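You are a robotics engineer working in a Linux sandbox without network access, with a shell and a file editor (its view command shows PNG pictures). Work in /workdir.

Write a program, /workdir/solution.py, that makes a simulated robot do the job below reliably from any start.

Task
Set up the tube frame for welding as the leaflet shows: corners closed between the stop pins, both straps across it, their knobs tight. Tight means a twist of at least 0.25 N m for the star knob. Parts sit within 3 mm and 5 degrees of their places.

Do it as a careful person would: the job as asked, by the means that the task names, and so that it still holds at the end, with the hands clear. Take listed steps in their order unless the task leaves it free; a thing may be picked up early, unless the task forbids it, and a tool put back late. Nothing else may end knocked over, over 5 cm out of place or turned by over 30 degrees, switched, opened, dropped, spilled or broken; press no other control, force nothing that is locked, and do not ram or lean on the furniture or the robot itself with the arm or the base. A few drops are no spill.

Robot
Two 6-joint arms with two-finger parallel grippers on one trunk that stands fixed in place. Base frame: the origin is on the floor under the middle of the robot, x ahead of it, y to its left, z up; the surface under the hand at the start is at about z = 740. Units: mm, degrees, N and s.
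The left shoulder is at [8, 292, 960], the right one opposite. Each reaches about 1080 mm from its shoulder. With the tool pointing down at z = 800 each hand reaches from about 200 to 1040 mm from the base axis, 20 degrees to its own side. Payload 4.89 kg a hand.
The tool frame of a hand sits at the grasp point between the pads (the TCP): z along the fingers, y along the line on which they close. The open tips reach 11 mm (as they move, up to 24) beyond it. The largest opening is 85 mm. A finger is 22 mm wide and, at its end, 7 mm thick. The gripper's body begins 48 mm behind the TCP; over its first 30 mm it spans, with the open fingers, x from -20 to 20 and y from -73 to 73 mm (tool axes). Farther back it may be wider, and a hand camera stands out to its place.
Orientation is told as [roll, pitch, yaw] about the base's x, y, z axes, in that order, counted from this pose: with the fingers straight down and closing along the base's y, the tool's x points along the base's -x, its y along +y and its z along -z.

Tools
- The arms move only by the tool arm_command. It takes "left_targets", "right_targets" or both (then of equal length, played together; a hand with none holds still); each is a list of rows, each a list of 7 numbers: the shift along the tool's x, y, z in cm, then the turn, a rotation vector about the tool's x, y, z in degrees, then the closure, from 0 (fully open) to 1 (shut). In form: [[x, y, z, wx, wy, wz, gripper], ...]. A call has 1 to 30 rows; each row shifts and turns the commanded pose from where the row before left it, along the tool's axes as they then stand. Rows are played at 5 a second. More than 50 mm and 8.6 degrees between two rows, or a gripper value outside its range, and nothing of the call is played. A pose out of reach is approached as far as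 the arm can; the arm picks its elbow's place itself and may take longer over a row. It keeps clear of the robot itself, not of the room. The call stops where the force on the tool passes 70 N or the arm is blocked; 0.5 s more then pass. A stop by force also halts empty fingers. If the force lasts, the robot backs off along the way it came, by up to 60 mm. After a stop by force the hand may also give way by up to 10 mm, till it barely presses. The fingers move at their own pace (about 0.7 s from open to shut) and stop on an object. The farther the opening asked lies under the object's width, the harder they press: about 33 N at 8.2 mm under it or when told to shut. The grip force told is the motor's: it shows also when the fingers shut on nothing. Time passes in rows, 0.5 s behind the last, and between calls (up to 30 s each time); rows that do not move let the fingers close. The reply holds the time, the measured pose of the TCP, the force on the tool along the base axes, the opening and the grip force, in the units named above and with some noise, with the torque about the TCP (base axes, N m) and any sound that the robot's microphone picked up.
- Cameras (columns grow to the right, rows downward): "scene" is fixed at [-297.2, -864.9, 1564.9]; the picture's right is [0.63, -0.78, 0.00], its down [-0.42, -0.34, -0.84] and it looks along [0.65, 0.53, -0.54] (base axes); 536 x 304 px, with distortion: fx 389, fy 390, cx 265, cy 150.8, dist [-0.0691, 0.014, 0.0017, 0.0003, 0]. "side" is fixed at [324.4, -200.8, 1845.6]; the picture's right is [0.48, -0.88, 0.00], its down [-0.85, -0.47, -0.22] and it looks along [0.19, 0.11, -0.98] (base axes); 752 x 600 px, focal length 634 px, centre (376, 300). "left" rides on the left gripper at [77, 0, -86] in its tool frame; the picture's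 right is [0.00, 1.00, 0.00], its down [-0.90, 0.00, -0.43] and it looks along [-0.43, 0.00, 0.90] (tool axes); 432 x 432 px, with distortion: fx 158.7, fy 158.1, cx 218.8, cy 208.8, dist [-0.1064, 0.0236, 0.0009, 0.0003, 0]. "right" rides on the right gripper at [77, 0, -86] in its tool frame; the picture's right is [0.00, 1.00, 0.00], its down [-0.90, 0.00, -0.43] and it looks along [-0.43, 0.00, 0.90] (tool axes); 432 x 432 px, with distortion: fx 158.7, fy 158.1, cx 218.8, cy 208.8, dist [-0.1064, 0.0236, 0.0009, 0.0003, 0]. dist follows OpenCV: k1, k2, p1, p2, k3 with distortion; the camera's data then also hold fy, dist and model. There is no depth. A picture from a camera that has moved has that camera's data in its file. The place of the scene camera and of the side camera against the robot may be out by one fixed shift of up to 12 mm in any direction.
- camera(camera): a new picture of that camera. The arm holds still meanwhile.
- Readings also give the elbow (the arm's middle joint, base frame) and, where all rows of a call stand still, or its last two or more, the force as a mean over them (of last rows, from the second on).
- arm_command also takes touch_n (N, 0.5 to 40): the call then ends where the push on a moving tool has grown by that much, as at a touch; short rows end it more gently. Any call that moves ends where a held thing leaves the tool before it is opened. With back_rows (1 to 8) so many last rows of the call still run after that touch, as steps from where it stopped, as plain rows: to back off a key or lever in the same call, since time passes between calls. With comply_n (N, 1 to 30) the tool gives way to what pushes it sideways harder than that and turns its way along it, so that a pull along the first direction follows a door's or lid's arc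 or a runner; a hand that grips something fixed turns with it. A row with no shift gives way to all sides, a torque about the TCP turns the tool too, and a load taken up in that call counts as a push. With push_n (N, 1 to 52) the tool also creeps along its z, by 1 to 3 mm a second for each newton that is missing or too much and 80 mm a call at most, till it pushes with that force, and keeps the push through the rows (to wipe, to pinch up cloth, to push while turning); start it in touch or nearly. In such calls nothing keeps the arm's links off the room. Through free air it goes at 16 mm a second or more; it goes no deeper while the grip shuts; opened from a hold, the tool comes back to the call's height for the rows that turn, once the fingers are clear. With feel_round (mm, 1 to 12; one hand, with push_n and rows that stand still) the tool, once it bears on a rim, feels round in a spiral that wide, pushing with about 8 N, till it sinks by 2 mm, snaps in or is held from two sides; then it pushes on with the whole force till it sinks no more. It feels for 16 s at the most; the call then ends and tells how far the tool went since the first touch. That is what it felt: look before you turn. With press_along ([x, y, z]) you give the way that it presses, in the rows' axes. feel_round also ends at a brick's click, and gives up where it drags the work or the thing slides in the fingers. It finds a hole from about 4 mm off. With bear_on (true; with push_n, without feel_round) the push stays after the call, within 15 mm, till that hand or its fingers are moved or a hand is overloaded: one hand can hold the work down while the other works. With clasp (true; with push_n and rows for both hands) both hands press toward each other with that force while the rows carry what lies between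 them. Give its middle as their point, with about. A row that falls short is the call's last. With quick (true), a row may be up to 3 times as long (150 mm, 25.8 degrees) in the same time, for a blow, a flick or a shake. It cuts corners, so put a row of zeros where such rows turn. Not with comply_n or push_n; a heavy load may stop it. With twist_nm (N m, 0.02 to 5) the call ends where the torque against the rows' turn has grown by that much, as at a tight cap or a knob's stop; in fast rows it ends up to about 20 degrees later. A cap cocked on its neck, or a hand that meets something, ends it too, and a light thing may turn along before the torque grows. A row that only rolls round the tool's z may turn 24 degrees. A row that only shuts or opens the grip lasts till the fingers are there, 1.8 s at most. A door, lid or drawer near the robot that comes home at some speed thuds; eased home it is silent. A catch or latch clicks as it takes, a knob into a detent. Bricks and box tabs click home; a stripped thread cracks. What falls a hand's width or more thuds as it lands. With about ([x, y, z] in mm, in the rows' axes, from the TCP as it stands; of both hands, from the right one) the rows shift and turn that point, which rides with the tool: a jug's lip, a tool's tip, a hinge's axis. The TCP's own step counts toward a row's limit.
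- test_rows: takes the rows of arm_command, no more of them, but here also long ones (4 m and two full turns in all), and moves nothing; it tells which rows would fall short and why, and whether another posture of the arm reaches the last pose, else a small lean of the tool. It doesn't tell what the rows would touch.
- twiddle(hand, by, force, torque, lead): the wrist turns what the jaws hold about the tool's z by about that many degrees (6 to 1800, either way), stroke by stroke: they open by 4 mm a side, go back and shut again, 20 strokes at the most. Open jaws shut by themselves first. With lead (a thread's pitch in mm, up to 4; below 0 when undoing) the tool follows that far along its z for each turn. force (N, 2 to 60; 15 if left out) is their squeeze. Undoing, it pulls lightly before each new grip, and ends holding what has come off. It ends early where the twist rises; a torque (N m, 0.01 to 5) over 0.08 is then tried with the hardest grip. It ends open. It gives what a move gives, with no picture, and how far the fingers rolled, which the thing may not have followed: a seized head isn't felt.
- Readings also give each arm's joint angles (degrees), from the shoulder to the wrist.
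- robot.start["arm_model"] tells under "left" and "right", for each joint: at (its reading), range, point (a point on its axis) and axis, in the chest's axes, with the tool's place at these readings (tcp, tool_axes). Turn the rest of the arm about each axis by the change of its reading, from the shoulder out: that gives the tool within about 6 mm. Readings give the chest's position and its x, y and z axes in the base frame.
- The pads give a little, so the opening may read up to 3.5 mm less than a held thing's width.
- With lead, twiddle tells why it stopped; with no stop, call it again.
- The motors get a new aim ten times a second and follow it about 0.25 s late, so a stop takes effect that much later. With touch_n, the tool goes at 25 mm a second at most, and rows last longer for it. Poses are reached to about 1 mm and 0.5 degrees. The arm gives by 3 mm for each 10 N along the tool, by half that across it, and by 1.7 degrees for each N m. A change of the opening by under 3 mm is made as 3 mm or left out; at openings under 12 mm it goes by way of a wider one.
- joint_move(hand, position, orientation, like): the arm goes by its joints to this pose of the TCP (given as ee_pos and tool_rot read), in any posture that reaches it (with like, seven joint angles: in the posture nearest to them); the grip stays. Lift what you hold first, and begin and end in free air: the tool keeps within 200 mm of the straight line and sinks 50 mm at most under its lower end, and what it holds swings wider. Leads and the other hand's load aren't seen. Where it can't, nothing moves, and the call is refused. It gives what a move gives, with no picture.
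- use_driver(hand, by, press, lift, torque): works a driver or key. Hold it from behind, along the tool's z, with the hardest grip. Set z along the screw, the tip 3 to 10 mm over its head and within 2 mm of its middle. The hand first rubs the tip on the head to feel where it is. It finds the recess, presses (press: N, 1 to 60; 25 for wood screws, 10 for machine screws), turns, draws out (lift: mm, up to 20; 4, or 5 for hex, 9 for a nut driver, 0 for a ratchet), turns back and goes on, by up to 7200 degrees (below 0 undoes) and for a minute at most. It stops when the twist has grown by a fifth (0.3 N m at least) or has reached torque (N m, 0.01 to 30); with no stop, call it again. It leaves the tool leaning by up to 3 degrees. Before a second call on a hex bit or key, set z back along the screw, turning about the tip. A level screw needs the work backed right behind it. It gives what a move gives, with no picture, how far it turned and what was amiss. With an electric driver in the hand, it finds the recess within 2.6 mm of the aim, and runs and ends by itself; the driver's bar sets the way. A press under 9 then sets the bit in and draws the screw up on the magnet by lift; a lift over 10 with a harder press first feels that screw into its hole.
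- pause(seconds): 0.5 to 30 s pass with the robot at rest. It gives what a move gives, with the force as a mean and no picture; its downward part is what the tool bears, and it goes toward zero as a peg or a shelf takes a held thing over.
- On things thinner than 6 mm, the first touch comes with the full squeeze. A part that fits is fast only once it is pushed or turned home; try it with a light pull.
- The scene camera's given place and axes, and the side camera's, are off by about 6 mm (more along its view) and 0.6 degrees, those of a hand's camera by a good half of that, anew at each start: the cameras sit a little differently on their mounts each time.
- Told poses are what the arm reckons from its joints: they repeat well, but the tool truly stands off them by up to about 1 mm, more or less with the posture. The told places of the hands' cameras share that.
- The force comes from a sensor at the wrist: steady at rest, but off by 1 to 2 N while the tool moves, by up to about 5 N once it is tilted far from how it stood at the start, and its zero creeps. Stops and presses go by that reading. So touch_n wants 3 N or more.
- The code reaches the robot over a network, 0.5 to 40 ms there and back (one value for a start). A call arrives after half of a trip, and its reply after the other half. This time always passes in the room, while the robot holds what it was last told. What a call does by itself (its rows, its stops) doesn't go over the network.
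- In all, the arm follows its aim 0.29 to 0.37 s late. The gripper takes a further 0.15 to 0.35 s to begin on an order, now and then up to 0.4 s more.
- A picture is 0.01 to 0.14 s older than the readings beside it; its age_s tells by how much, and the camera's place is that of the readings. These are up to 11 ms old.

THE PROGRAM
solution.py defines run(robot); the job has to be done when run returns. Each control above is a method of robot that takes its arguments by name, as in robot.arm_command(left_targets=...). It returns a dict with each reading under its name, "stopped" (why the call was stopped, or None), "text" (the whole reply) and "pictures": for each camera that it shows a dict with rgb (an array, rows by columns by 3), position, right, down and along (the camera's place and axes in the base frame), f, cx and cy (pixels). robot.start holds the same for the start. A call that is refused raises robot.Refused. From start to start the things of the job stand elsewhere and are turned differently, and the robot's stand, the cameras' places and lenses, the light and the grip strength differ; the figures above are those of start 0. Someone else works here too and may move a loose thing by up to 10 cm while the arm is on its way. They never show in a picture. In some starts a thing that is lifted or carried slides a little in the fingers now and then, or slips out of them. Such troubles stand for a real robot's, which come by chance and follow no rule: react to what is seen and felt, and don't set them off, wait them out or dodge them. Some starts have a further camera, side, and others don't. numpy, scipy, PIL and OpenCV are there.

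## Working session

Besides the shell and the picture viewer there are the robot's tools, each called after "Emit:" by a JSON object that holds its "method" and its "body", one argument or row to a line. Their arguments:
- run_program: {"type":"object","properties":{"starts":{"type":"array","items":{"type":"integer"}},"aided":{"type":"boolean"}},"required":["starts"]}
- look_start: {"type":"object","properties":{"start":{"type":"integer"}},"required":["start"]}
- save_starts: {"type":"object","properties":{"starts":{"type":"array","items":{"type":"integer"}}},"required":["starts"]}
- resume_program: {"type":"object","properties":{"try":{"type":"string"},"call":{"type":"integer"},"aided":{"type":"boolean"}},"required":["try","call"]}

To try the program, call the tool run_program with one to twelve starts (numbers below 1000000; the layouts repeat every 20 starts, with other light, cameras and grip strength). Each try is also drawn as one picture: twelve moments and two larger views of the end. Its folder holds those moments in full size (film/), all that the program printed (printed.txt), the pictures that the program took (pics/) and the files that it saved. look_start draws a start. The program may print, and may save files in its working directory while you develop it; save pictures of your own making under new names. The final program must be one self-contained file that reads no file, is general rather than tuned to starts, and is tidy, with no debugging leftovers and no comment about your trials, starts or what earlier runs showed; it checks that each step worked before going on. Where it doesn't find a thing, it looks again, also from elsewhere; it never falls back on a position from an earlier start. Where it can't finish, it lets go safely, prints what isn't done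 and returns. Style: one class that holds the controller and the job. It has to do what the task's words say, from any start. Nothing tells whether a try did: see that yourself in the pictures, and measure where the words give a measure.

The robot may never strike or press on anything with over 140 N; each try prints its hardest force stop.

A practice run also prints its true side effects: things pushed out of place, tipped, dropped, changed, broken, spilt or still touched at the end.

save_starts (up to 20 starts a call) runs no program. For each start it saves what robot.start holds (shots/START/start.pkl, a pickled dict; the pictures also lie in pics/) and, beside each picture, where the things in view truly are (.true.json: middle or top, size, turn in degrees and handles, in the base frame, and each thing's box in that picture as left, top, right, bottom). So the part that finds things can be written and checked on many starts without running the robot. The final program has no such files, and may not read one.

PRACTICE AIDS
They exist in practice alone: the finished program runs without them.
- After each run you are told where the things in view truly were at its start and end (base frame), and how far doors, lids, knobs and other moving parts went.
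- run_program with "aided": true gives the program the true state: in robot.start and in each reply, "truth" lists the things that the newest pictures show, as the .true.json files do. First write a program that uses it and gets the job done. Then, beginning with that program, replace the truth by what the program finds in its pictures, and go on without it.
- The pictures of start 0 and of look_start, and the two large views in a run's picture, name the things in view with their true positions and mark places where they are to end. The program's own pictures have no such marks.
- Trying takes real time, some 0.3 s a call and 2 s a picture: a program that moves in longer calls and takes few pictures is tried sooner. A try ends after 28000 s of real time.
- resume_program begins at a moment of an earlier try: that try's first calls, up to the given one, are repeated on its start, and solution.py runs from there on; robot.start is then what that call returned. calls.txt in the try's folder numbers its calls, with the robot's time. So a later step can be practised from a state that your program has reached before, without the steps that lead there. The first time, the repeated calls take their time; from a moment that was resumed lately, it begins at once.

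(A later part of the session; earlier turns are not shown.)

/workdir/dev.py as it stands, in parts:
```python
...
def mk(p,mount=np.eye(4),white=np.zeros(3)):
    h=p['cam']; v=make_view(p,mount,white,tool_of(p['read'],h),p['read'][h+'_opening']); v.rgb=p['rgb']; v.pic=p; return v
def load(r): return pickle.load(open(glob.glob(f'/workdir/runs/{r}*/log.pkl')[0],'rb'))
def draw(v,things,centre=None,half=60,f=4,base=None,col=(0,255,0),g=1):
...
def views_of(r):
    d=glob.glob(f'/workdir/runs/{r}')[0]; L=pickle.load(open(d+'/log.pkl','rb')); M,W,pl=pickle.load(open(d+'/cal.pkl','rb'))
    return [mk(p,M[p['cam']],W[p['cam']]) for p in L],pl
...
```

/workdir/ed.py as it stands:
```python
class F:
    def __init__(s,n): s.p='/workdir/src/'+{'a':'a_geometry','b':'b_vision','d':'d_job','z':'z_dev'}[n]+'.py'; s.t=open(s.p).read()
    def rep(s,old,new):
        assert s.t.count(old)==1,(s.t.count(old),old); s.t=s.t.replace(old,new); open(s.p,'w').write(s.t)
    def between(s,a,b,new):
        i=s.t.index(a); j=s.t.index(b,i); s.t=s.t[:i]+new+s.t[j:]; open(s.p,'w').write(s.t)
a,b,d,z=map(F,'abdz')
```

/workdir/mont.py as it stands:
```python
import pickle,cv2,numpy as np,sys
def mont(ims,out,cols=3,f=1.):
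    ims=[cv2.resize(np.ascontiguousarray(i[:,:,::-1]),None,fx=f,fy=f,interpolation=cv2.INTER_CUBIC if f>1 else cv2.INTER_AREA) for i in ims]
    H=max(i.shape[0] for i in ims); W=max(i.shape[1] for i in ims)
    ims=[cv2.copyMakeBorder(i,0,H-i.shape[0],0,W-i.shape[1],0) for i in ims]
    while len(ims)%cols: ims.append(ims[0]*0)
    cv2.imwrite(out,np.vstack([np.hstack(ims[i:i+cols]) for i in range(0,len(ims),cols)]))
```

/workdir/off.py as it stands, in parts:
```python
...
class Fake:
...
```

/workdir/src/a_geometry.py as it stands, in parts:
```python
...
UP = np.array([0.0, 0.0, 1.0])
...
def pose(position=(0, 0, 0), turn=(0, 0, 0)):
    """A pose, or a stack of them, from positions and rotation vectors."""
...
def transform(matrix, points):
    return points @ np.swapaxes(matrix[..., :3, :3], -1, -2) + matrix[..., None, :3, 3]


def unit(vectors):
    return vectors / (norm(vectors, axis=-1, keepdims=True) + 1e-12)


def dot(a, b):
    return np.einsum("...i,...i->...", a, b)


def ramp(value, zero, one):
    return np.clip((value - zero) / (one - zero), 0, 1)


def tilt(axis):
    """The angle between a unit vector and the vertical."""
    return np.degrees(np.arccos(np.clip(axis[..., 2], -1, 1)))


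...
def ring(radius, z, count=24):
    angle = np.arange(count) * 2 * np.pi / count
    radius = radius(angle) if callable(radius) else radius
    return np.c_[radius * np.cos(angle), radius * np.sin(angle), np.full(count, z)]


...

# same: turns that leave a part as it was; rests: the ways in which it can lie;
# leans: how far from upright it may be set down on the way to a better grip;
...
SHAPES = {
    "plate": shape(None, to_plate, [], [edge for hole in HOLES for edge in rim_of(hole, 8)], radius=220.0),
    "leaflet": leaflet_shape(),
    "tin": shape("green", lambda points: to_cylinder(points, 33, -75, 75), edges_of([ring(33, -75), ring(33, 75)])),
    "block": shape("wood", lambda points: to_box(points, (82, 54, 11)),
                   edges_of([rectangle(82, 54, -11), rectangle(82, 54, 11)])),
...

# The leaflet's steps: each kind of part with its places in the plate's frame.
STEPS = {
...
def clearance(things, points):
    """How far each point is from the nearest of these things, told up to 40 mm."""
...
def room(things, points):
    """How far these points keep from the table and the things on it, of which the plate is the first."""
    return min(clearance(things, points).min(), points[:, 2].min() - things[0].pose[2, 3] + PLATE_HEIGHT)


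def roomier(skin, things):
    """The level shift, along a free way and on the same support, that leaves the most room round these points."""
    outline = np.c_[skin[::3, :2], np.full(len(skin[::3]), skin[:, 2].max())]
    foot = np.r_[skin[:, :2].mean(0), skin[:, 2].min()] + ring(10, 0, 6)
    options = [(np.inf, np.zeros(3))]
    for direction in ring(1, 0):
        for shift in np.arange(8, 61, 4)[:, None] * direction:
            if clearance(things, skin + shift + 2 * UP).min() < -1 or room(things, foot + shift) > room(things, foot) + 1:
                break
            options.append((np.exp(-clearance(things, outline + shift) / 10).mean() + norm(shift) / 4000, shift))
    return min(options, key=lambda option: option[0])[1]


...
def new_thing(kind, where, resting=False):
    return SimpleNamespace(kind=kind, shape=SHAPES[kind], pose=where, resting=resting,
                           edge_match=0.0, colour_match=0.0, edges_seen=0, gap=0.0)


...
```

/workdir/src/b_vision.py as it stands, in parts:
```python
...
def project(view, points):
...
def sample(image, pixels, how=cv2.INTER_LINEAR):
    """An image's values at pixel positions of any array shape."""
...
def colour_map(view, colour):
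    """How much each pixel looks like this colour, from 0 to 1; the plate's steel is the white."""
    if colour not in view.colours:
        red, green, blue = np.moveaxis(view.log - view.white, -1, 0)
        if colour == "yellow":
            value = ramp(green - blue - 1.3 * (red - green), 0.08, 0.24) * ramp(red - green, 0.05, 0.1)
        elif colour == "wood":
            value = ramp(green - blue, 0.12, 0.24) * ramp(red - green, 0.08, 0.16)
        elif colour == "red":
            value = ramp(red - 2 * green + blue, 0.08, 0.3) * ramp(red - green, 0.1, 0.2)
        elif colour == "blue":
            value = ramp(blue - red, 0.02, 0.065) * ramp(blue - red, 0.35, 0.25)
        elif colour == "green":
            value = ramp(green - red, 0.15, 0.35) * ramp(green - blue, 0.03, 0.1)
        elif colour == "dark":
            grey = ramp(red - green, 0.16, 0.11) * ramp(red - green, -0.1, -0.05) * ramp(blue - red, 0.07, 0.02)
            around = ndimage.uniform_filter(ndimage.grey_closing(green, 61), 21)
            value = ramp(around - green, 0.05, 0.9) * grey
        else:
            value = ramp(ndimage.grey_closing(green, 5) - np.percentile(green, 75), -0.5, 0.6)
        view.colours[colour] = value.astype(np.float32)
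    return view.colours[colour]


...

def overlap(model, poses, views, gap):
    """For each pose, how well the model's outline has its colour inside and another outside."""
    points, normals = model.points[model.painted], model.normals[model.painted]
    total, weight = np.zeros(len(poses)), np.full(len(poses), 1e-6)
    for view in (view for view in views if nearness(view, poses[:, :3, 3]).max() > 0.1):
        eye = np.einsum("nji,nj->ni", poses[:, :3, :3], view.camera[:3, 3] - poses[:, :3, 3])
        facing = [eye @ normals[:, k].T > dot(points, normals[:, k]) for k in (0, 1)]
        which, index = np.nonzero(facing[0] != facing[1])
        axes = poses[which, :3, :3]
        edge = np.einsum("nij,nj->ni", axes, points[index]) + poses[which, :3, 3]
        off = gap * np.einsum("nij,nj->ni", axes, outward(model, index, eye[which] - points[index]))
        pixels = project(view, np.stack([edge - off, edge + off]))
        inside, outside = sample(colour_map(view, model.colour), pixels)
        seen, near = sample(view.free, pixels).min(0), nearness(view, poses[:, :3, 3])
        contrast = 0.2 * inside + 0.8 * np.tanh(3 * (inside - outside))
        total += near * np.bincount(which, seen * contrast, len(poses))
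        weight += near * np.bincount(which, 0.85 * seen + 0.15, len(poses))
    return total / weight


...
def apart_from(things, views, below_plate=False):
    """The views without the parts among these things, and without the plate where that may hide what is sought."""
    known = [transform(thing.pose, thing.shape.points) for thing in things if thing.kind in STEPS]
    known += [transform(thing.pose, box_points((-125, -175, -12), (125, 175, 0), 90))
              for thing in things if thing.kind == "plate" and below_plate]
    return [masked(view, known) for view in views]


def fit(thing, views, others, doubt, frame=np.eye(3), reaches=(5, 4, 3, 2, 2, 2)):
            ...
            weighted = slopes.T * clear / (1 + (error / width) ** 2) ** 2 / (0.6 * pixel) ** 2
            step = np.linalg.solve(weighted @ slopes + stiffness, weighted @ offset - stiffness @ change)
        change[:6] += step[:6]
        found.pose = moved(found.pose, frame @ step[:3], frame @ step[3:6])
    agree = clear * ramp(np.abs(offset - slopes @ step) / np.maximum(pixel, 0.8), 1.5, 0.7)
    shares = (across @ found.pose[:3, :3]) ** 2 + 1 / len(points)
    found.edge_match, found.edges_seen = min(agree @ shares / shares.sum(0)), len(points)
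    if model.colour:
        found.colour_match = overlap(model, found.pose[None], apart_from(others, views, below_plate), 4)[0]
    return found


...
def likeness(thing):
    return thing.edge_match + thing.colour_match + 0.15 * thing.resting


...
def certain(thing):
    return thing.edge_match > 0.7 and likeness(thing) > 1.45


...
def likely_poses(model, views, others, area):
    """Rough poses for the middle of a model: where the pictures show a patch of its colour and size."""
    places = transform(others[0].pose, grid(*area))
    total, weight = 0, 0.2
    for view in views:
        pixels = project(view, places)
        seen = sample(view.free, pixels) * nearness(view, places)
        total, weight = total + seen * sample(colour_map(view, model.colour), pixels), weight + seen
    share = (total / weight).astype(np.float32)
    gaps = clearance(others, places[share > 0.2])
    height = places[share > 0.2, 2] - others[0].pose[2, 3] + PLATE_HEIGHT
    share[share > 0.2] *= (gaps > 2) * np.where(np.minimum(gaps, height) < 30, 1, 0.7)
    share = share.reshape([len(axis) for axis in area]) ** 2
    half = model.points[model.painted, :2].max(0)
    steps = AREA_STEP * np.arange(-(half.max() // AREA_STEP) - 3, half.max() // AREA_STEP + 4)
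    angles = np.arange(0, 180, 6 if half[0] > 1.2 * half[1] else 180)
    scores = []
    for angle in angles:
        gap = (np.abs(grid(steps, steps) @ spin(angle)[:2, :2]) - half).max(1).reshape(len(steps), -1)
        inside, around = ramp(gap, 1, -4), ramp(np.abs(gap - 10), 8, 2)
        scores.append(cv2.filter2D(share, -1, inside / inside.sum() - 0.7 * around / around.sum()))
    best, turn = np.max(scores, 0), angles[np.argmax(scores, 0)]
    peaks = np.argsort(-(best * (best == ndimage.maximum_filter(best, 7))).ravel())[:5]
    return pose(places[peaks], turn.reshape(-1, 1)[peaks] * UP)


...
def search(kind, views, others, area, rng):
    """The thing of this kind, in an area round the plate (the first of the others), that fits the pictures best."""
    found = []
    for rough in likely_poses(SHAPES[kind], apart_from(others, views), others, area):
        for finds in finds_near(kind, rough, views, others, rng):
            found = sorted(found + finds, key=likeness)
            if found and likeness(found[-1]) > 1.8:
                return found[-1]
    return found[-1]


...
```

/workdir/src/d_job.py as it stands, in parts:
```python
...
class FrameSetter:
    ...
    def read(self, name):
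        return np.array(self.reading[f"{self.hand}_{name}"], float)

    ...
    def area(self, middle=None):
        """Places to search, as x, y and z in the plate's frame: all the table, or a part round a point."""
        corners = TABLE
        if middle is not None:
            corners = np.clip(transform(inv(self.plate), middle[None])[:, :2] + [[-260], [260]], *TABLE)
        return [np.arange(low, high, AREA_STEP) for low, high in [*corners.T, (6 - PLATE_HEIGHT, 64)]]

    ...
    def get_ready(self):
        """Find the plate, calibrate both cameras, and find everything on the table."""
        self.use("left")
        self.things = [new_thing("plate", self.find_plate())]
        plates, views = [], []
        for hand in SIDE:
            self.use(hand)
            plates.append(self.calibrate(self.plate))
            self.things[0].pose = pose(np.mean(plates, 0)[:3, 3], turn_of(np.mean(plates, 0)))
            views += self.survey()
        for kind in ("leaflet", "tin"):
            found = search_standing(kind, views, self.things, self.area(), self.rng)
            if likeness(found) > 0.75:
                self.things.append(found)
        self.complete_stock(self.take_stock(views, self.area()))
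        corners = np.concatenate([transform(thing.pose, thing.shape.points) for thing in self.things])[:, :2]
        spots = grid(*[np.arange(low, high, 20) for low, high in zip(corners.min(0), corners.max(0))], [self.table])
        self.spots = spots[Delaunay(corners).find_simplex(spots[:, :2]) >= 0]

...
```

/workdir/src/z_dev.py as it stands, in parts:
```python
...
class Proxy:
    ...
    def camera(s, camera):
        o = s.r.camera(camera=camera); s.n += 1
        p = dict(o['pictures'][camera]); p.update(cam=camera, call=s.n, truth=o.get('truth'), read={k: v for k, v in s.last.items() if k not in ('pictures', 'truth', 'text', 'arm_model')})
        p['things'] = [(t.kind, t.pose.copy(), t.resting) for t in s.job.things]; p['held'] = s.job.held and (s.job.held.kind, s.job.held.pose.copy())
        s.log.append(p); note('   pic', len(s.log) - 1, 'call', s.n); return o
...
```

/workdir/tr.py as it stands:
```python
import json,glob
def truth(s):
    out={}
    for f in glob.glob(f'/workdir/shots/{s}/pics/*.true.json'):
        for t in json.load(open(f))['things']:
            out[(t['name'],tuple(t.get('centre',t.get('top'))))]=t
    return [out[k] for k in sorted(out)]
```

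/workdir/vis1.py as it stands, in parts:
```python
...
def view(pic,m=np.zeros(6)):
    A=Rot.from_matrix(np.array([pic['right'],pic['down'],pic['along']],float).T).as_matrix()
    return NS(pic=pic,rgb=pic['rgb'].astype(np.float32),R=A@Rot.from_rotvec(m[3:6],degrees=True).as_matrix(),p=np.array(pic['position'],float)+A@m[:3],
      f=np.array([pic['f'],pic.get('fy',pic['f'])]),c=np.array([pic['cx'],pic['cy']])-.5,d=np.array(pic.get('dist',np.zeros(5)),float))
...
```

View /workdir/o.png

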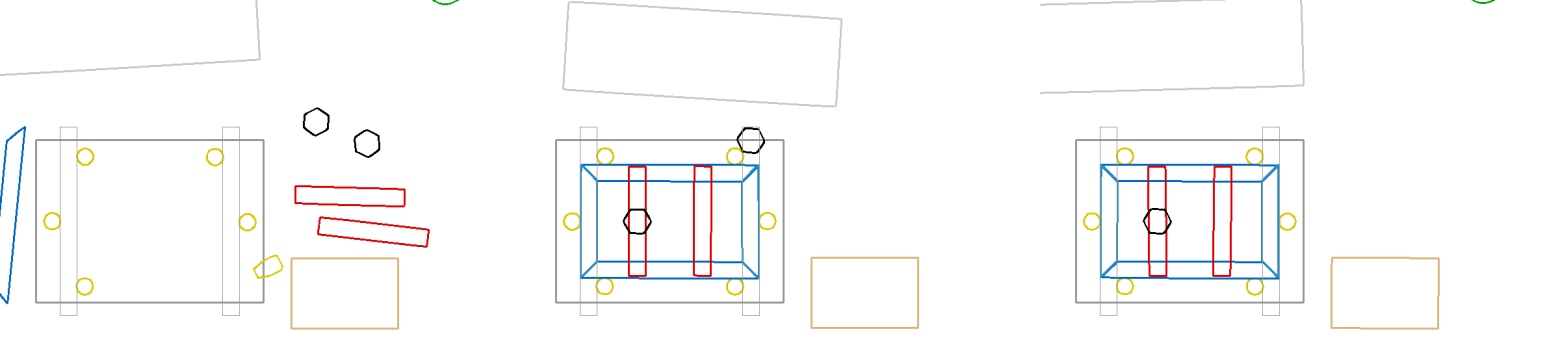

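```bash
cd /workdir && for r in 023_start20 023_start26 023_start24 021_start16; do echo $r; sed -n '/star knob was dropped/,$p' runs/$r/dev.txt | grep -E "SEARCH|^FILL" | head -9 | sed 's/  */ /g' | cut -c1-150; done; cat > t30.py <<'E'
from dev import *
ims=[]
for r,c0,P in (('023_start20',309,(689,-160,783)),('023_start26',328,(894,-232,753)),('023_start24',358,None),('021_start16',349,None)):
    V,pl=views_of(r); V=[v for v in V if v.pic['call']>=c0][:6]
    if P is None: P=[x for x in V[0].pic['truth'] if 'knob' in x['name'] and x['tilt']>20][0]; print(P); P=P['centre']
    V.sort(key=lambda v:norm(v.camera[:3,3]-P))
    ims.append(np.hstack([draw(v,[],P,30,4) for v in V[:6]]))
cv2.imwrite('o.png',np.vstack(ims)[...,::-1])
E
python t30.py
```

```text
023_start20
 SEARCH star knob [ 689.14 -160.84 784.21] yaw -174.2 tilt 180.0 R e0.79 c0.46 n359 | err [ 0.14 -0.84 1.21] yaw -114.0 tilt 180
 SEARCH star knob [ 863.47 -306.27 809.22] yaw 20.9 tilt 0.0 R e0.64 c0.30 n264 | err [ 47.47 180.73 58.22] yaw -93.0 tilt 0
 SEARCH star knob [ 968.71 -588.94 756.69] yaw 55.3 tilt 39.9 e0.54 c0.63 n182 | err [ 152.71 -101.94 5.69] yaw -93.0 tilt 0
 SEARCH star knob [ 765.2 -325.87 762.61] yaw -5.0 tilt 65.0 e0.51 c0.76 n249 | err [-50.8 161.13 11.61] yaw -93.0 tilt 0
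FILL star knob [ 0. 50.] after call 357 cpu 131
 SEARCH star knob [ 868.19 -364.15 826.17] yaw -5.2 tilt 90.0 R e0.59 c0.51 n105 | err [ 52.19 122.85 75.17] yaw -93.0 tilt 0
 SEARCH star knob [ 792.55 -267.27 752.22] yaw 91.6 tilt 180.0 R e0.56 c0.73 n199 | err [ 103.55 -107.27 -30.78] yaw -114.0 tilt 180
 SEARCH star knob [ 975.32 -580.64 752.64] yaw -87.8 tilt 41.9 e0.65 c0.65 n215 | err [159.32 -93.64 1.64] yaw -93.0 tilt 0
 SEARCH star knob [ 871.84 -366.21 831.58] yaw -90.7 tilt 96.3 e0.67 c0.60 n359 | err [ 55.84 120.79 80.58] yaw -93.0 tilt 0
023_start26
 SEARCH star knob [ 885.41 -232.15 758.65] yaw -65.6 tilt 90.0 R e0.61 c0.66 n322 | err [-8.59 -0.15 5.65] yaw 135.0 tilt 175
 SEARCH star knob [ 892.79 -233.27 751.71] yaw -103.1 tilt 0.0 R e0.68 c0.62 n332 | err [-1.21 -1.27 -1.29] yaw 135.0 tilt 175
 SEARCH star knob [ 876.75 -229.14 758.65] yaw 101.5 tilt 90.0 R e0.65 c0.41 n1005 | err [-17.25 2.86 5.65] yaw 135.0 tilt 175
 SEARCH star knob [ 892.54 -232.55 751.7 ] yaw -43.9 tilt 0.0 R e0.67 c0.60 n323 | err [-1.46 -0.55 -1.3 ] yaw 135.0 tilt 175
FILL star knob [ 0. -50.] after call 376 cpu 99
 SEARCH star knob [884.74 -66.72 818.71] yaw 72.5 tilt 180.0 R e0.73 c0.41 n206 | err [219.74 23.28 0.71] yaw -144.0 tilt 180
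 SEARCH star knob [ 863.58 -188.05 758.65] yaw -90.1 tilt 90.0 R e0.63 c0.57 n327 | err [198.58 -98.05 -59.35] yaw -144.0 tilt 180
 SEARCH star knob [1116.24 -439.69 758.05] yaw 147.5 tilt 153.2 e0.81 c0.85 n126 | err [ 451.24 -349.69 -59.95] yaw -144.0 tilt 180
FILL star knob [ 0. -50.] after call 448 cpu 137
023_start24
 SEARCH star knob [ 769.39 -361.13 752.05] yaw -114.8 tilt 180.0 R e0.52 c0.84 n386 | err [ 0.39 0.87 -2.95] yaw -131.0 tilt 48
 SEARCH star knob [ 769.08 -360.4 752.05] yaw -117.0 tilt 180.0 R e0.52 c0.84 n390 | err [ 0.08 1.6 -2.95] yaw -131.0 tilt 48
 SEARCH star knob [ 768.42 -362.18 756.07] yaw -180.0 tilt 48.0 e0.84 c0.84 n977 | err [-0.58 -0.18 1.07] yaw -131.0 tilt 48
FILL star knob [ 0. -50.] after call 405 cpu 95
021_start16
 SEARCH star knob [ 774.88 -139.97 752.08] yaw 39.8 tilt 180.0 R e0.64 c0.75 n371 | err [-1.12 -0.97 -2.92] yaw 162.0 tilt 49
 SEARCH star knob [ 774.08 -140.04 752.07] yaw -137.5 tilt 180.0 R e0.65 c0.73 n377 | err [-1.92 -1.04 -2.93] yaw 162.0 tilt 49
 SEARCH star knob [ 774.6 -139.55 756.36] yaw -17.3 tilt 49.3 e0.83 c0.72 n894 | err [-1.4 -0.55 1.36] yaw 162.0 tilt 49
FILL star knob [ 0. 50.] after call 400 cpu 175
FILL star knob [ 0. -50.] after call 430 cpu 176
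{'name': 'star knob', 'centre': [769.0, -362.0, 755.0], 'size': [41.0, 37.0, 23.0], 'yaw': -131.0, 'tilt': 48, 'foot_top_z': [728.0, 783.0]}Traceback (most recent call last):
  File "/workdir/t30.py", line 5, in <module>
    if P is None: P=[x for x in V[0].pic['truth'] if 'knob' in x['name'] and x['tilt']>20][0]; print(P); P=P['centre']
                    ~~~~~~~~~~~~~~~~~~~~~~~~~~~~~~~~~~~~~~~~~~~~~~~~~~~~~~~~~~~~~~~~~~~~~~^^^
IndexError: list index out of range
```

View /workdir/o.png

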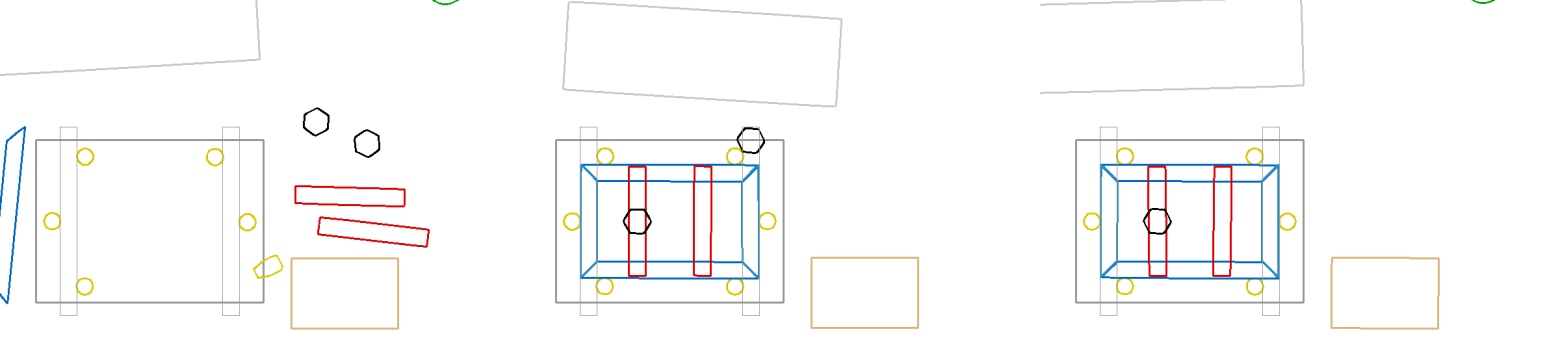

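```bash
cd /workdir && cat > t30.py <<'E'
from dev import *
# cases: groups of 3 consecutive open-hand pictures after which a knob was searched for
C=[]
for d in sorted(glob.glob('runs/01[1-9]_*')+glob.glob('runs/02*')):
    if not os.path.exists(d+'/log.pkl'): continue
    lines=open(d+'/dev.txt').read().split('\n'); pics=[]; groups=[]
    for l in lines:
        if l.startswith('   pic'): pics.append(int(l.split()[1]))
        if l=='STOCK': cur=pics[-3:]; first=True
        if 'SEARCH star knob' in l and first and cur[-1]>30 or ('SEARCH star knob' in l and first and len(pics)<25): groups.append(cur); first=False
    if not groups: continue
    L=pickle.load(open(d+'/log.pkl','rb')); M,W,pl=pickle.load(open(d+'/cal.pkl','rb'))
    for g in groups:
        P=[L[i] for i in g]; mid=np.mean([p['read'][p['cam']+'_ee_pos'] for p in P],0)-(50,0,0)
        if np.ptp([p['read'][p['cam']+'_ee_pos'][1] for p in P])<150: continue
        known=[t for t in P[-1]['things'] if t[0]=='star knob']
        T={tuple(x['centre']):x for p in P for x in p['truth'] if 'knob' in x['name'] and all(norm(t[1][:3,3]-x['centre'])>10 for t in known)}
        for x in T.values():
            if norm((mid-x['centre'])[:2])<150: C.append(dict(run=d[5:],call=P[-1]['call'],pics=P,M=M,W=W,x=x,mid=mid,things=P[-1]['things']))
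pickle.dump(C,open('knobs.pkl','wb'))
ims=[]
for i,c in enumerate(C):
    print(i,c['run'],c['call'],c['x']['centre'],c['x']['tilt'],end=' | ')
    V=[mk(p,c['M'][p['cam']],c['W'][p['cam']]) for p in c['pics']]
    im=np.hstack([draw(v,[],c['x']['centre'],24,3) for v in V]); cv2.putText(im,'%d t%d'%(i,c['x']['tilt']),(2,14),0,.5,(255,0,0),2); ims.append(im)
while len(ims)%4: ims.append(0*ims[0])
cv2.imwrite('o.png',np.vstack([np.hstack(ims[i:i+4]) for i in range(0,len(ims),4)])[...,::-1])
E
python t30.py
```

```text
0 011_start5 48 [735.0, -443.0, 751.0] 0 | 1 012_start12 334 [856.0, -305.0, 751.0] 180 | 2 013_start12 376 [710.0, -334.0, 759.0] 90 | 3 014_start5 297 [771.0, -373.0, 751.0] 0 | 4 016_start11 381 [674.0, -137.0, 783.0] 0 | 5 016_start11 392 [674.0, -137.0, 783.0] 0 | 6 016_start11 403 [674.0, -137.0, 783.0] 0 | 7 016_start11 414 [674.0, -137.0, 783.0] 0 | 8 016_start11 425 [674.0, -137.0, 783.0] 0 | 9 016_start11 436 [674.0, -137.0, 783.0] 0 | 10 016_start11 447 [674.0, -137.0, 783.0] 0 | 11 016_start11 458 [674.0, -137.0, 783.0] 0 | 12 016_start11 469 [674.0, -137.0, 783.0] 0 | 13 016_start13 415 [647.0, -117.0, 808.0] 0 | 14 021_start11 369 [708.0, -218.0, 783.0] 180 | 15 021_start14 375 [698.0, -19.0, 786.0] 19 | 16 021_start14 381 [698.0, -19.0, 786.0] 19 | 17 021_start16 362 [776.0, -139.0, 755.0] 49 | 18 021_start16 368 [776.0, -139.0, 755.0] 49 | 19 021_start8 341 [806.0, -103.0, 808.0] 5 | 20 022_start11 399 [708.0, -218.0, 783.0] 180 | 21 022_start11 422 [537.0, -134.0, 759.0] 90 | 22 023_start20 313 [689.0, -160.0, 783.0] 180 | 23 023_start20 319 [689.0, -160.0, 783.0] 180 | 24 023_start20 427 [689.0, -160.0, 783.0] 180 | 25 023_start21 419 [919.0, -167.0, 754.0] 171 | 26 023_start21 449 [919.0, -167.0, 754.0] 171 | 27 023_start21 489 [877.0, -286.0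, 751.0] 180 | 28 023_start21 508 [770.0, -317.0, 751.0] 0 | 29 023_start24 368 [769.0, -362.0, 755.0] 48 | 30 023_start24 374 [769.0, -362.0, 755.0] 48 | 31 023_start26 332 [894.0, -232.0, 753.0] 175 | 32 023_start26 338 [894.0, -232.0, 753.0] 175 | 33 023_start26 376 [894.0, -232.0, 753.0] 175 | 34 023_start26 411 [665.0, -90.0, 818.0] 180 | 35 023_start27 387 [751.0, -15.0, 783.0] 180 | 36 023_start27 393 [751.0, -15.0, 783.0] 180 | 37 023_start27 430 [781.0, 200.0, 759.0] 90 | 
```

View /workdir/o.png

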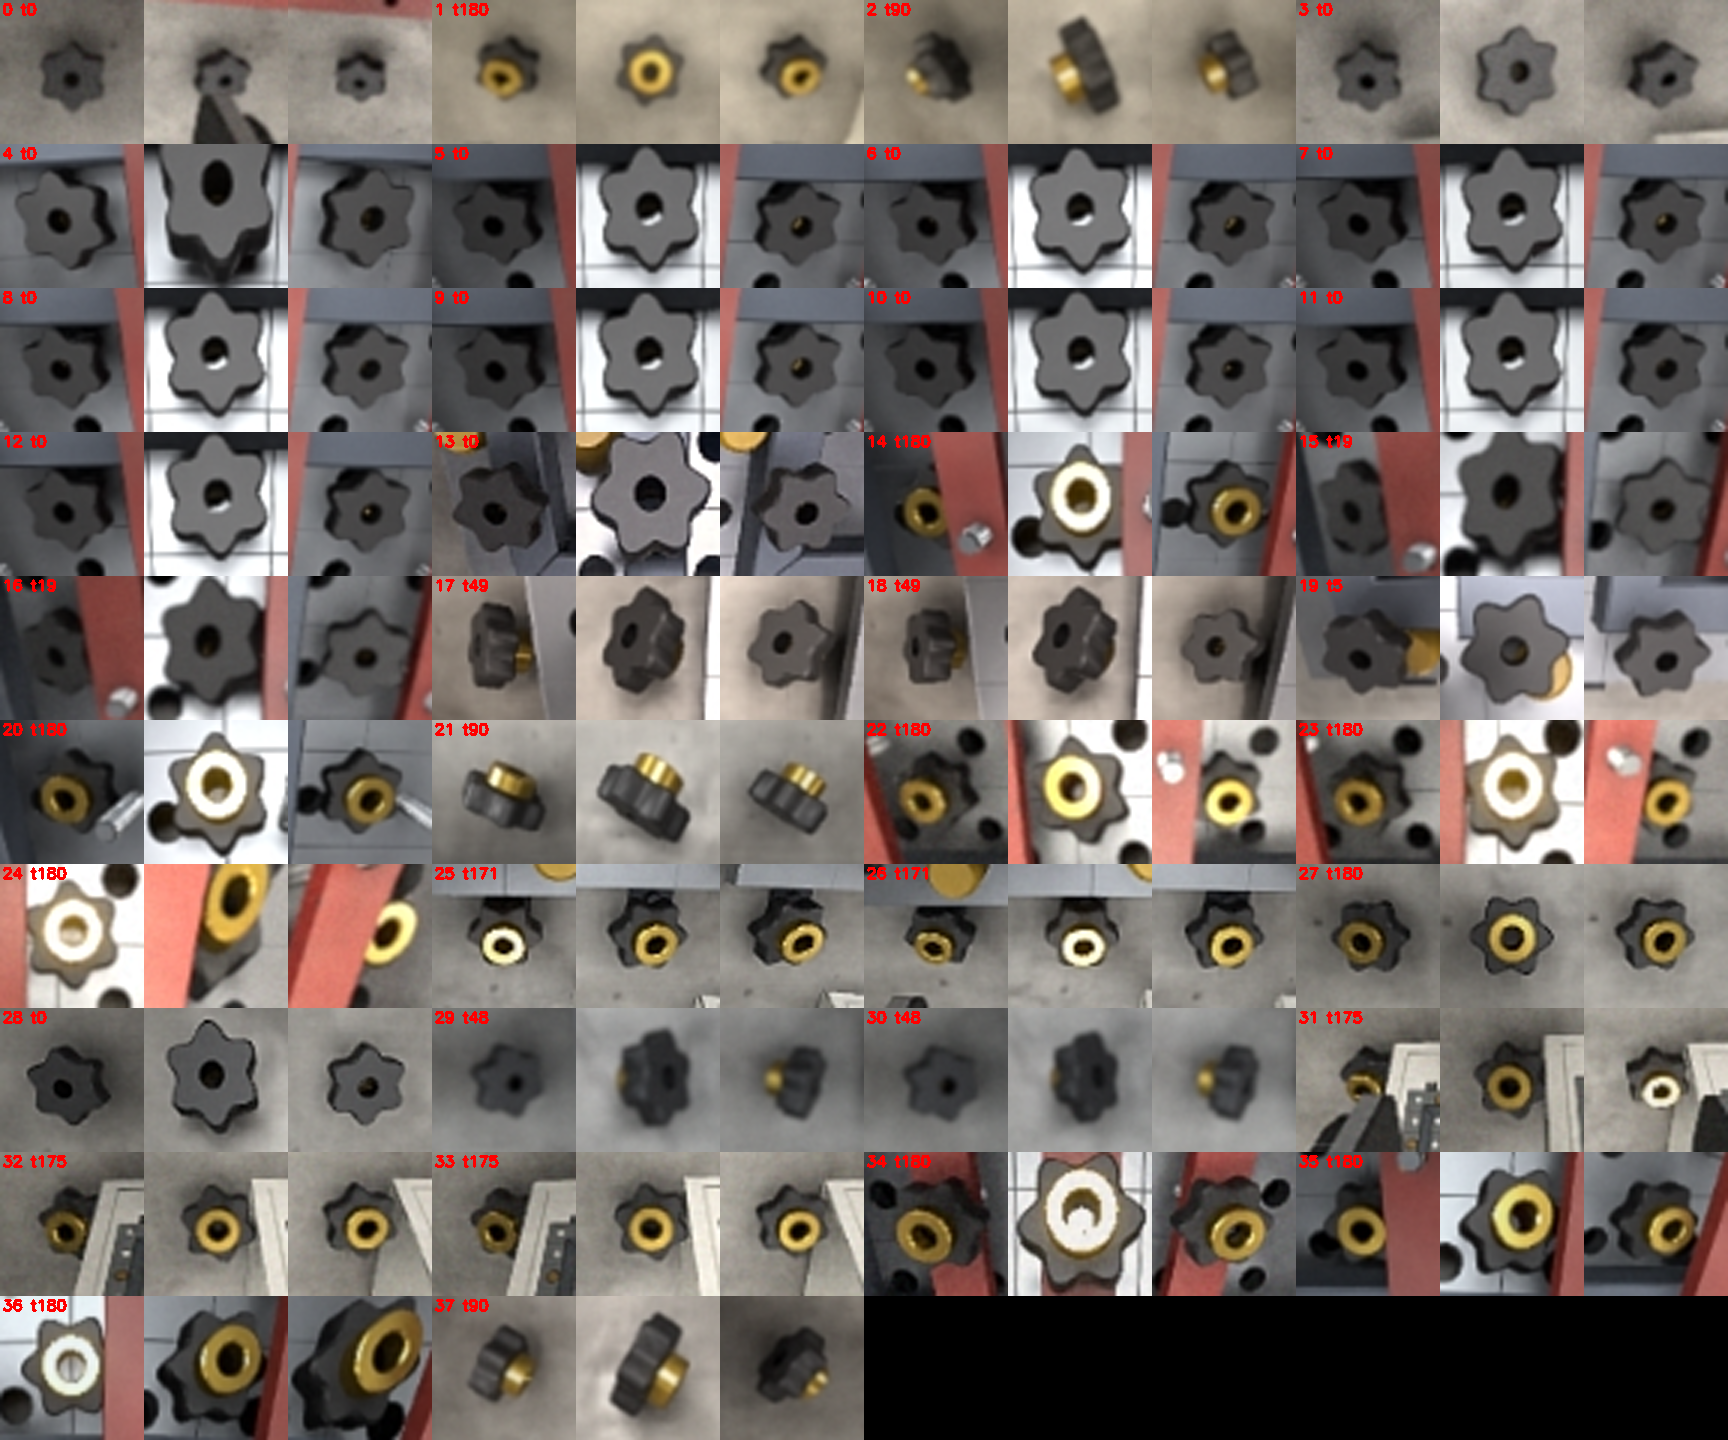

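```bash
cd /workdir && cat > t31.py <<'E'
from off import *
from multiprocessing import Pool
C=pickle.load(open('knobs.pkl','rb'))
def one(i):
    c=C[i]; j=FrameSetter(Fake()); j.things=[new_thing(*t) for t in c['things']]; x=c['x']
    V=[mk(p,c['M'][p['cam']],c['W'][p['cam']]) for p in c['pics']]; t=time.time()
    f=search('star knob',V,j.things,j.area(c['mid']),j.rng); t=time.time()-t
    e=norm(f.pose[:3,3]-x['centre']); dt=tilt(f.pose[:3,2])-x['tilt']; ok=e<3 and abs(dt)<7
    k=f if ok else new_thing('star knob',pose(x['centre']))
    g=search('star knob',V,j.things+[k],j.area(c['mid']),j.rng) if len(sys.argv)>1 else f
    return '%2d t%3d %s d%.1f dt%.0f e%.2f c%.2f L%.2f%s %.0fs'%(i,x['tilt'],'ok ' if ok else 'BAD',e,dt,f.edge_match,f.colour_match,likeness(f),'*' if certain(f) else ' ',t)+(' | false e%.2f L%.2f t%.0f'%(g.edge_match,likeness(g),tilt(g.pose[:3,2])) if g is not f else '')
with Pool(2) as p:
    for s in p.map(one,[i for i in range(len(C)) if not 6<=i<=12 and i not in (0,3,16,18,30,33)]): print(s)
E
OMP_NUM_THREADS=1 python t31.py f > old.txt
python - <<'E'
from ed import *
a.rep('''# same: turns that leave''','''# Points on a knob, each with the way in which it shows: on the end and the side of its brass boss, and on its top.
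KNOB_MARKS = np.r_[ring(7.7, -11.5, 8), ring(10, -7, 8), ring(7.7, 11.5, 8)]
KNOB_MARKS_FACE = unit(np.r_[ring(0, -1, 8), ring(1, -0.6, 8), ring(0, 1, 8)])

# same: turns that leave''')
b.rep('''            value = ramp(around - green, 0.05, 0.9) * grey
''','''            value = np.maximum(ramp(around - green, 0.05, 0.9) * grey, colour_map(view, "yellow"))
''')
b.rep('''def overlap(model''','''def boss_match(poses, view):
    """For each pose of a knob, how well brass shows on its boss and not on its top, from -1 to 1."""
    points = transform(poses, KNOB_MARKS)
    facing = dot(unit(view.camera[:3, 3] - points), KNOB_MARKS_FACE @ poses[:, :3, :3].transpose(0, 2, 1))
    pixels = project(view, points)
    brass = sample(colour_map(view, "yellow"), pixels)
    merit = np.where(KNOB_MARKS[:, 2] < 0, 1.8 * brass - 0.8, -brass)
    return 3 * (ramp(facing, 0.1, 0.8) * sample(view.free, pixels) * merit).mean(1)


def overlap(model''')
b.rep('''        total += near * np.bincount(which, seen * contrast, len(poses))
''','''        if model is SHAPES["star knob"]:
            contrast += 0.5 * boss_match(poses, view)[which]
        total += near * np.bincount(which, seen * contrast, len(poses))
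''')
E
OMP_NUM_THREADS=1 python t31.py f > new.txt; paste old.txt new.txt | sed 's/ | false/ |/g; s/\t *[0-9]* t *[0-9]*/  => /'
```

```text
 1 t180 ok  d1.4 dt-0 e0.87 c0.67 L1.69* 10s | e0.56 L1.23 t90  =>  ok  d1.4 dt-0 e0.90 c1.67 L2.72* 1s | e0.42 L1.09 t0
 2 t 90 ok  d1.4 dt0 e0.77 c0.83 L1.75* 7s | e0.52 L1.21 t0  =>  ok  d1.4 dt0 e0.77 c0.83 L1.75* 8s | e0.53 L1.19 t0
 4 t  0 ok  d0.8 dt0 e0.88 c0.65 L1.68* 13s | e0.72 L1.36 t162  =>  ok  d0.8 dt0 e0.90 c0.65 L1.70* 12s | e0.64 L1.34 t0
 5 t  0 ok  d0.8 dt0 e0.92 c0.76 L1.83* 3s | e0.46 L1.10 t90  =>  ok  d0.8 dt0 e0.92 c0.76 L1.83* 3s | e0.33 L0.93 t90
13 t  0 ok  d0.8 dt0 e0.94 c0.56 L1.65* 7s | e0.75 L1.40 t90  =>  ok  d0.8 dt0 e0.93 c0.56 L1.65* 8s | e0.75 L1.44 t90
14 t180 BAD d258.4 dt-90 e0.66 c0.70 L1.50  7s | e0.59 L1.28 t90  =>  ok  d0.8 dt-0 e0.86 c0.81 L1.81* 2s | e0.34 L1.00 t80
15 t 19 BAD d3.7 dt-19 e0.65 c0.67 L1.48  13s | e0.63 L1.27 t90  =>  BAD d3.5 dt-19 e0.66 c0.68 L1.49  11s | e0.33 L1.00 t81
17 t 49 BAD d3.3 dt131 e0.65 c0.75 L1.55  12s | e0.34 L1.06 t89  =>  ok  d1.4 dt-1 e0.86 c0.85 L1.70* 11s | e0.60 L1.16 t0
19 t  5 ok  d0.6 dt-5 e0.92 c0.79 L1.86* 6s | e0.78 L1.33 t90  =>  ok  d0.6 dt-5 e0.92 c0.79 L1.86* 5s | e0.76 L1.20 t90
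20 t180 ok  d0.7 dt-0 e0.89 c0.61 L1.64* 11s | e0.41 L1.06 t97  =>  ok  d0.7 dt-0 e0.88 c1.07 L2.09* 2s | e0.74 L1.45 t90
21 t 90 ok  d0.8 dt-0 e0.79 c0.79 L1.73* 13s | e0.53 L1.32 t180  =>  ok  d0.8 dt-0 e0.79 c0.83 L1.77* 11s | e0.41 L1.13 t90
22 t180 BAD d209.8 dt-90 e0.70 c0.61 L1.45  11s | e0.70 L1.46 t90  =>  ok  d1.5 dt-0 e0.80 c0.57 L1.51* 8s | e0.65 L1.29 t92
23 t180 BAD d230.5 dt-90 e0.58 c0.40 L1.13  6s | e0.55 L1.17 t90  =>  ok  d1.3 dt-0 e0.84 c0.87 L1.87* 2s | e0.69 L1.23 t90
24 t180 BAD d239.8 dt-174 e0.63 c0.52 L1.15  6s | e0.63 L1.19 t4  =>  BAD d244.6 dt-90 e0.61 c0.40 L1.16  7s | e0.35 L1.03 t21
25 t171 BAD d196.6 dt-81 e0.73 c0.44 L1.32  8s | e0.75 L1.47 t90  =>  BAD d3.1 dt9 e0.82 c1.07 L2.04* 1s | e0.67 L1.23 t82
26 t171 BAD d113.3 dt-81 e0.76 c0.48 L1.38  7s | e0.74 L1.33 t180  =>  BAD d3.6 dt9 e0.87 c1.05 L2.07* 1s | e0.69 L1.25 t0
27 t180 ok  d0.3 dt-0 e0.96 c0.67 L1.78* 12s | e0.71 L1.09 t180  =>  ok  d0.3 dt-0 e0.96 c1.63 L2.74* 1s | e0.70 L1.07 t0
28 t  0 ok  d0.2 dt0 e0.93 c0.89 L1.98* 1s | e0.75 L1.40 t75  =>  ok  d0.2 dt0 e0.93 c0.89 L1.98* 1s | e0.79 L1.34 t91
29 t 48 ok  d0.7 dt-0 e0.83 c0.92 L1.74* 10s | e0.27 L0.99 t41  =>  ok  d0.7 dt-1 e0.82 c0.92 L1.75* 11s | e0.28 L0.91 t77
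31 t175 BAD d10.5 dt-85 e0.59 c0.66 L1.40  7s | e0.61 L1.36 t180  =>  ok  d1.4 dt5 e0.88 c1.01 L2.04* 1s | e0.58 L1.17 t180
32 t175 BAD d198.0 dt-75 e0.35 c0.70 L1.05  9s | e0.69 L1.40 t109  =>  ok  d1.3 dt5 e0.89 c1.47 L2.51* 1s | e0.62 L1.24 t90
34 t180 BAD d234.2 dt-90 e0.74 c0.63 L1.52* 10s | e0.83 L1.64 t90  =>  ok  d0.7 dt-0 e0.88 c0.60 L1.63* 9s | e0.75 L1.42 t90
35 t180 BAD d206.3 dt-90 e0.75 c0.73 L1.64* 10s | e0.74 L1.62 t90  =>  ok  d1.0 dt-0 e0.84 c1.33 L2.32* 3s | e0.75 L1.60 t90
36 t180 ok  d0.8 dt-0 e0.87 c0.66 L1.68* 10s | e0.67 L1.33 t0  =>  ok  d0.8 dt-0 e0.87 c1.13 L2.14* 5s | e0.65 L1.25 t90
37 t 90 ok  d1.5 dt0 e0.80 c0.74 L1.69* 10s | e0.39 L1.15 t77  =>  ok  d1.5 dt0 e0.81 c0.76 L1.72* 8s | e0.35 L1.02 t78
```

```bash
cd /workdir && python - <<'E'
from ed import *
b.rep('''    share[share > 0.2] *= (gaps > 2) * np.where(np.minimum(gaps, height) < 30, 1, 0.7)
''','''    tall = [thing for thing in others if thing.kind in TALL]
    plausible = (gaps > 2) & (clearance(tall, places[share > 0.2]) > np.minimum(height - 25, 35))
    share[share > 0.2] *= plausible * np.where(np.minimum(gaps, height) < 30, 1, 0.7)
''')
a.rep('''# The leaflet's steps''','''TALL = ("leaflet", "tin")

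# The leaflet's steps''')
a.rep('}\n\nTALL','}\nTALL')
d.rep('for kind in ("leaflet", "tin"):','for kind in TALL:')
b.rep("found.colour_match = overlap(model, found.pose[None], apart_from(others, views, below_plate), 4)[0]","found.colour_match = min(1, *overlap(model, found.pose[None], apart_from(others, views, below_plate), 4))")
b.rep("if found and likeness(found[-1]) > 1.8:","if found and likeness(found[-1]) > 1.8 and found[-1].edge_match > 0.85:")
a.rep('''    options = [(np.inf, np.zeros(3))]
''','''    tightest, support = min(clearance(things, skin + 2 * UP).min(), 0), room(things, foot)
    options = [(np.inf, np.zeros(3))]
''')
a.rep("if clearance(things, skin + shift + 2 * UP).min() < -1 or room(things, foot + shift) > room(things, foot) + 1:","if clearance(things, skin + shift + 2 * UP).min() < tightest - 1 or room(things, foot + shift) > support + 1:")
E
sed -e "s/star knob/stop pin/g; s/'knob' in/'pin' in/; s/knobs.pkl/pins.pkl/; s/if norm((mid-x\['centre'\])\[:2\])<150:/if norm((mid-x['centre'])[:2])<150 and x['tilt']>8 and sum(c['run']==d[5:] and c['x']['centre']==x['centre'] for c in C)<1:/" t30.py > t32.py; python t32.py; sed -e "s/star knob/stop pin/g; s/knobs.pkl/pins.pkl/; s/ if not 6<=i<=12 and i not in (0,3,16,18,30,33)//" t31.py > t33.py; echo; OMP_NUM_THREADS=1 python t33.py
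```

```text
0 016_start10 84 [726.0, -115.0, 785.0] 90 | 1 016_start11 88 [787.0, -111.0, 785.0] 90 | 2 016_start13 96 [763.0, 327.0, 753.0] 90 | 3 016_start14 123 [572.0, -104.0, 752.0] 90 | 4 016_start15 117 [620.0, 35.0, 785.0] 90 | 5 016_start15 193 [762.0, 63.0, 783.0] 85 | 6 016_start15 331 [717.0, 108.0, 783.0] 81 | 7 016_start8 78 [652.0, -188.0, 757.0] 56 | 8 019_start10 94 [735.0, -120.0, 784.0] 90 | 9 019_start10 112 [882.0, -336.0, 753.0] 90 | 10 020_start17 98 [633.0, -241.0, 752.0] 90 | 11 020_start17 154 [627.0, -235.0, 753.0] 90 | 12 020_start17 208 [568.0, -234.0, 752.0] 90 | 13 020_start19 145 [589.0, -355.0, 775.0] 90 | 14 021_start10 86 [564.0, -214.0, 753.0] 90 | 15 021_start10 105 [752.0, 85.0, 785.0] 90 | 16 021_start10 124 [759.0, 85.0, 785.0] 90 | 17 021_start11 115 [667.0, -216.0, 785.0] 90 | 18 021_start16 85 [621.0, -65.0, 785.0] 90 | 19 023_start21 90 [846.0, -43.0, 785.0] 90 | 20 023_start22 101 [404.0, -3.0, 753.0] 90 | 21 023_start23 76 [603.0, -235.0, 752.0] 90 | 22 023_start27 102 [625.0, -267.0, 774.0] 91 | 
 0 t 90 BAD d12.2 dt90 e0.47 c0.92 L1.54  12s
 1 t 90 ok  d1.0 dt0 e0.95 c0.92 L2.02* 3s
 2 t 90 BAD d11.6 dt90 e0.53 c0.94 L1.62  7s
 3 t 90 ok  d1.4 dt0 e0.85 c0.95 L1.95* 2s
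 4 t 90 ok  d0.7 dt-0 e0.85 c0.99 L1.99* 8s
 5 t 85 ok  d1.8 dt5 e0.81 c0.93 L1.89* 8s
 6 t 81 BAD d10.4 dt-81 e0.65 c0.98 L1.78  9s
 7 t 56 BAD d13.0 dt15 e0.65 c0.99 L1.64  7s
 8 t 90 ok  d1.3 dt0 e0.88 c0.94 L1.96* 2s
 9 t 90 ok  d1.4 dt0 e0.79 c0.96 L1.90* 6s
10 t 90 ok  d0.6 dt-0 e0.74 c0.91 L1.79* 7s
11 t 90 ok  d0.5 dt-0 e0.68 c0.86 L1.70  5s
12 t 90 ok  d0.6 dt0 e0.75 c0.95 L1.85* 6s
13 t 90 ok  d0.9 dt-0 e0.80 c0.95 L1.91* 5s
14 t 90 ok  d0.6 dt0 e0.80 c0.96 L1.91* 5s
15 t 90 ok  d0.7 dt0 e0.95 c0.88 L1.98* 3s
16 t 90 ok  d0.5 dt0 e0.94 c0.96 L2.05* 2s
17 t 90 ok  d0.9 dt-0 e0.88 c1.00 L2.03* 2s
18 t 90 BAD d10.7 dt-90 e0.52 c0.91 L1.58  9s
19 t 90 ok  d1.0 dt0 e0.90 c0.88 L1.93* 5s
20 t 90 ok  d0.8 dt-0 e0.74 c0.94 L1.83* 8s
21 t 90 ok  d1.3 dt0 e0.75 c0.92 L1.82* 7s
22 t 91 ok  d1.0 dt-1 e0.90 c0.93 L1.98* 2s
```

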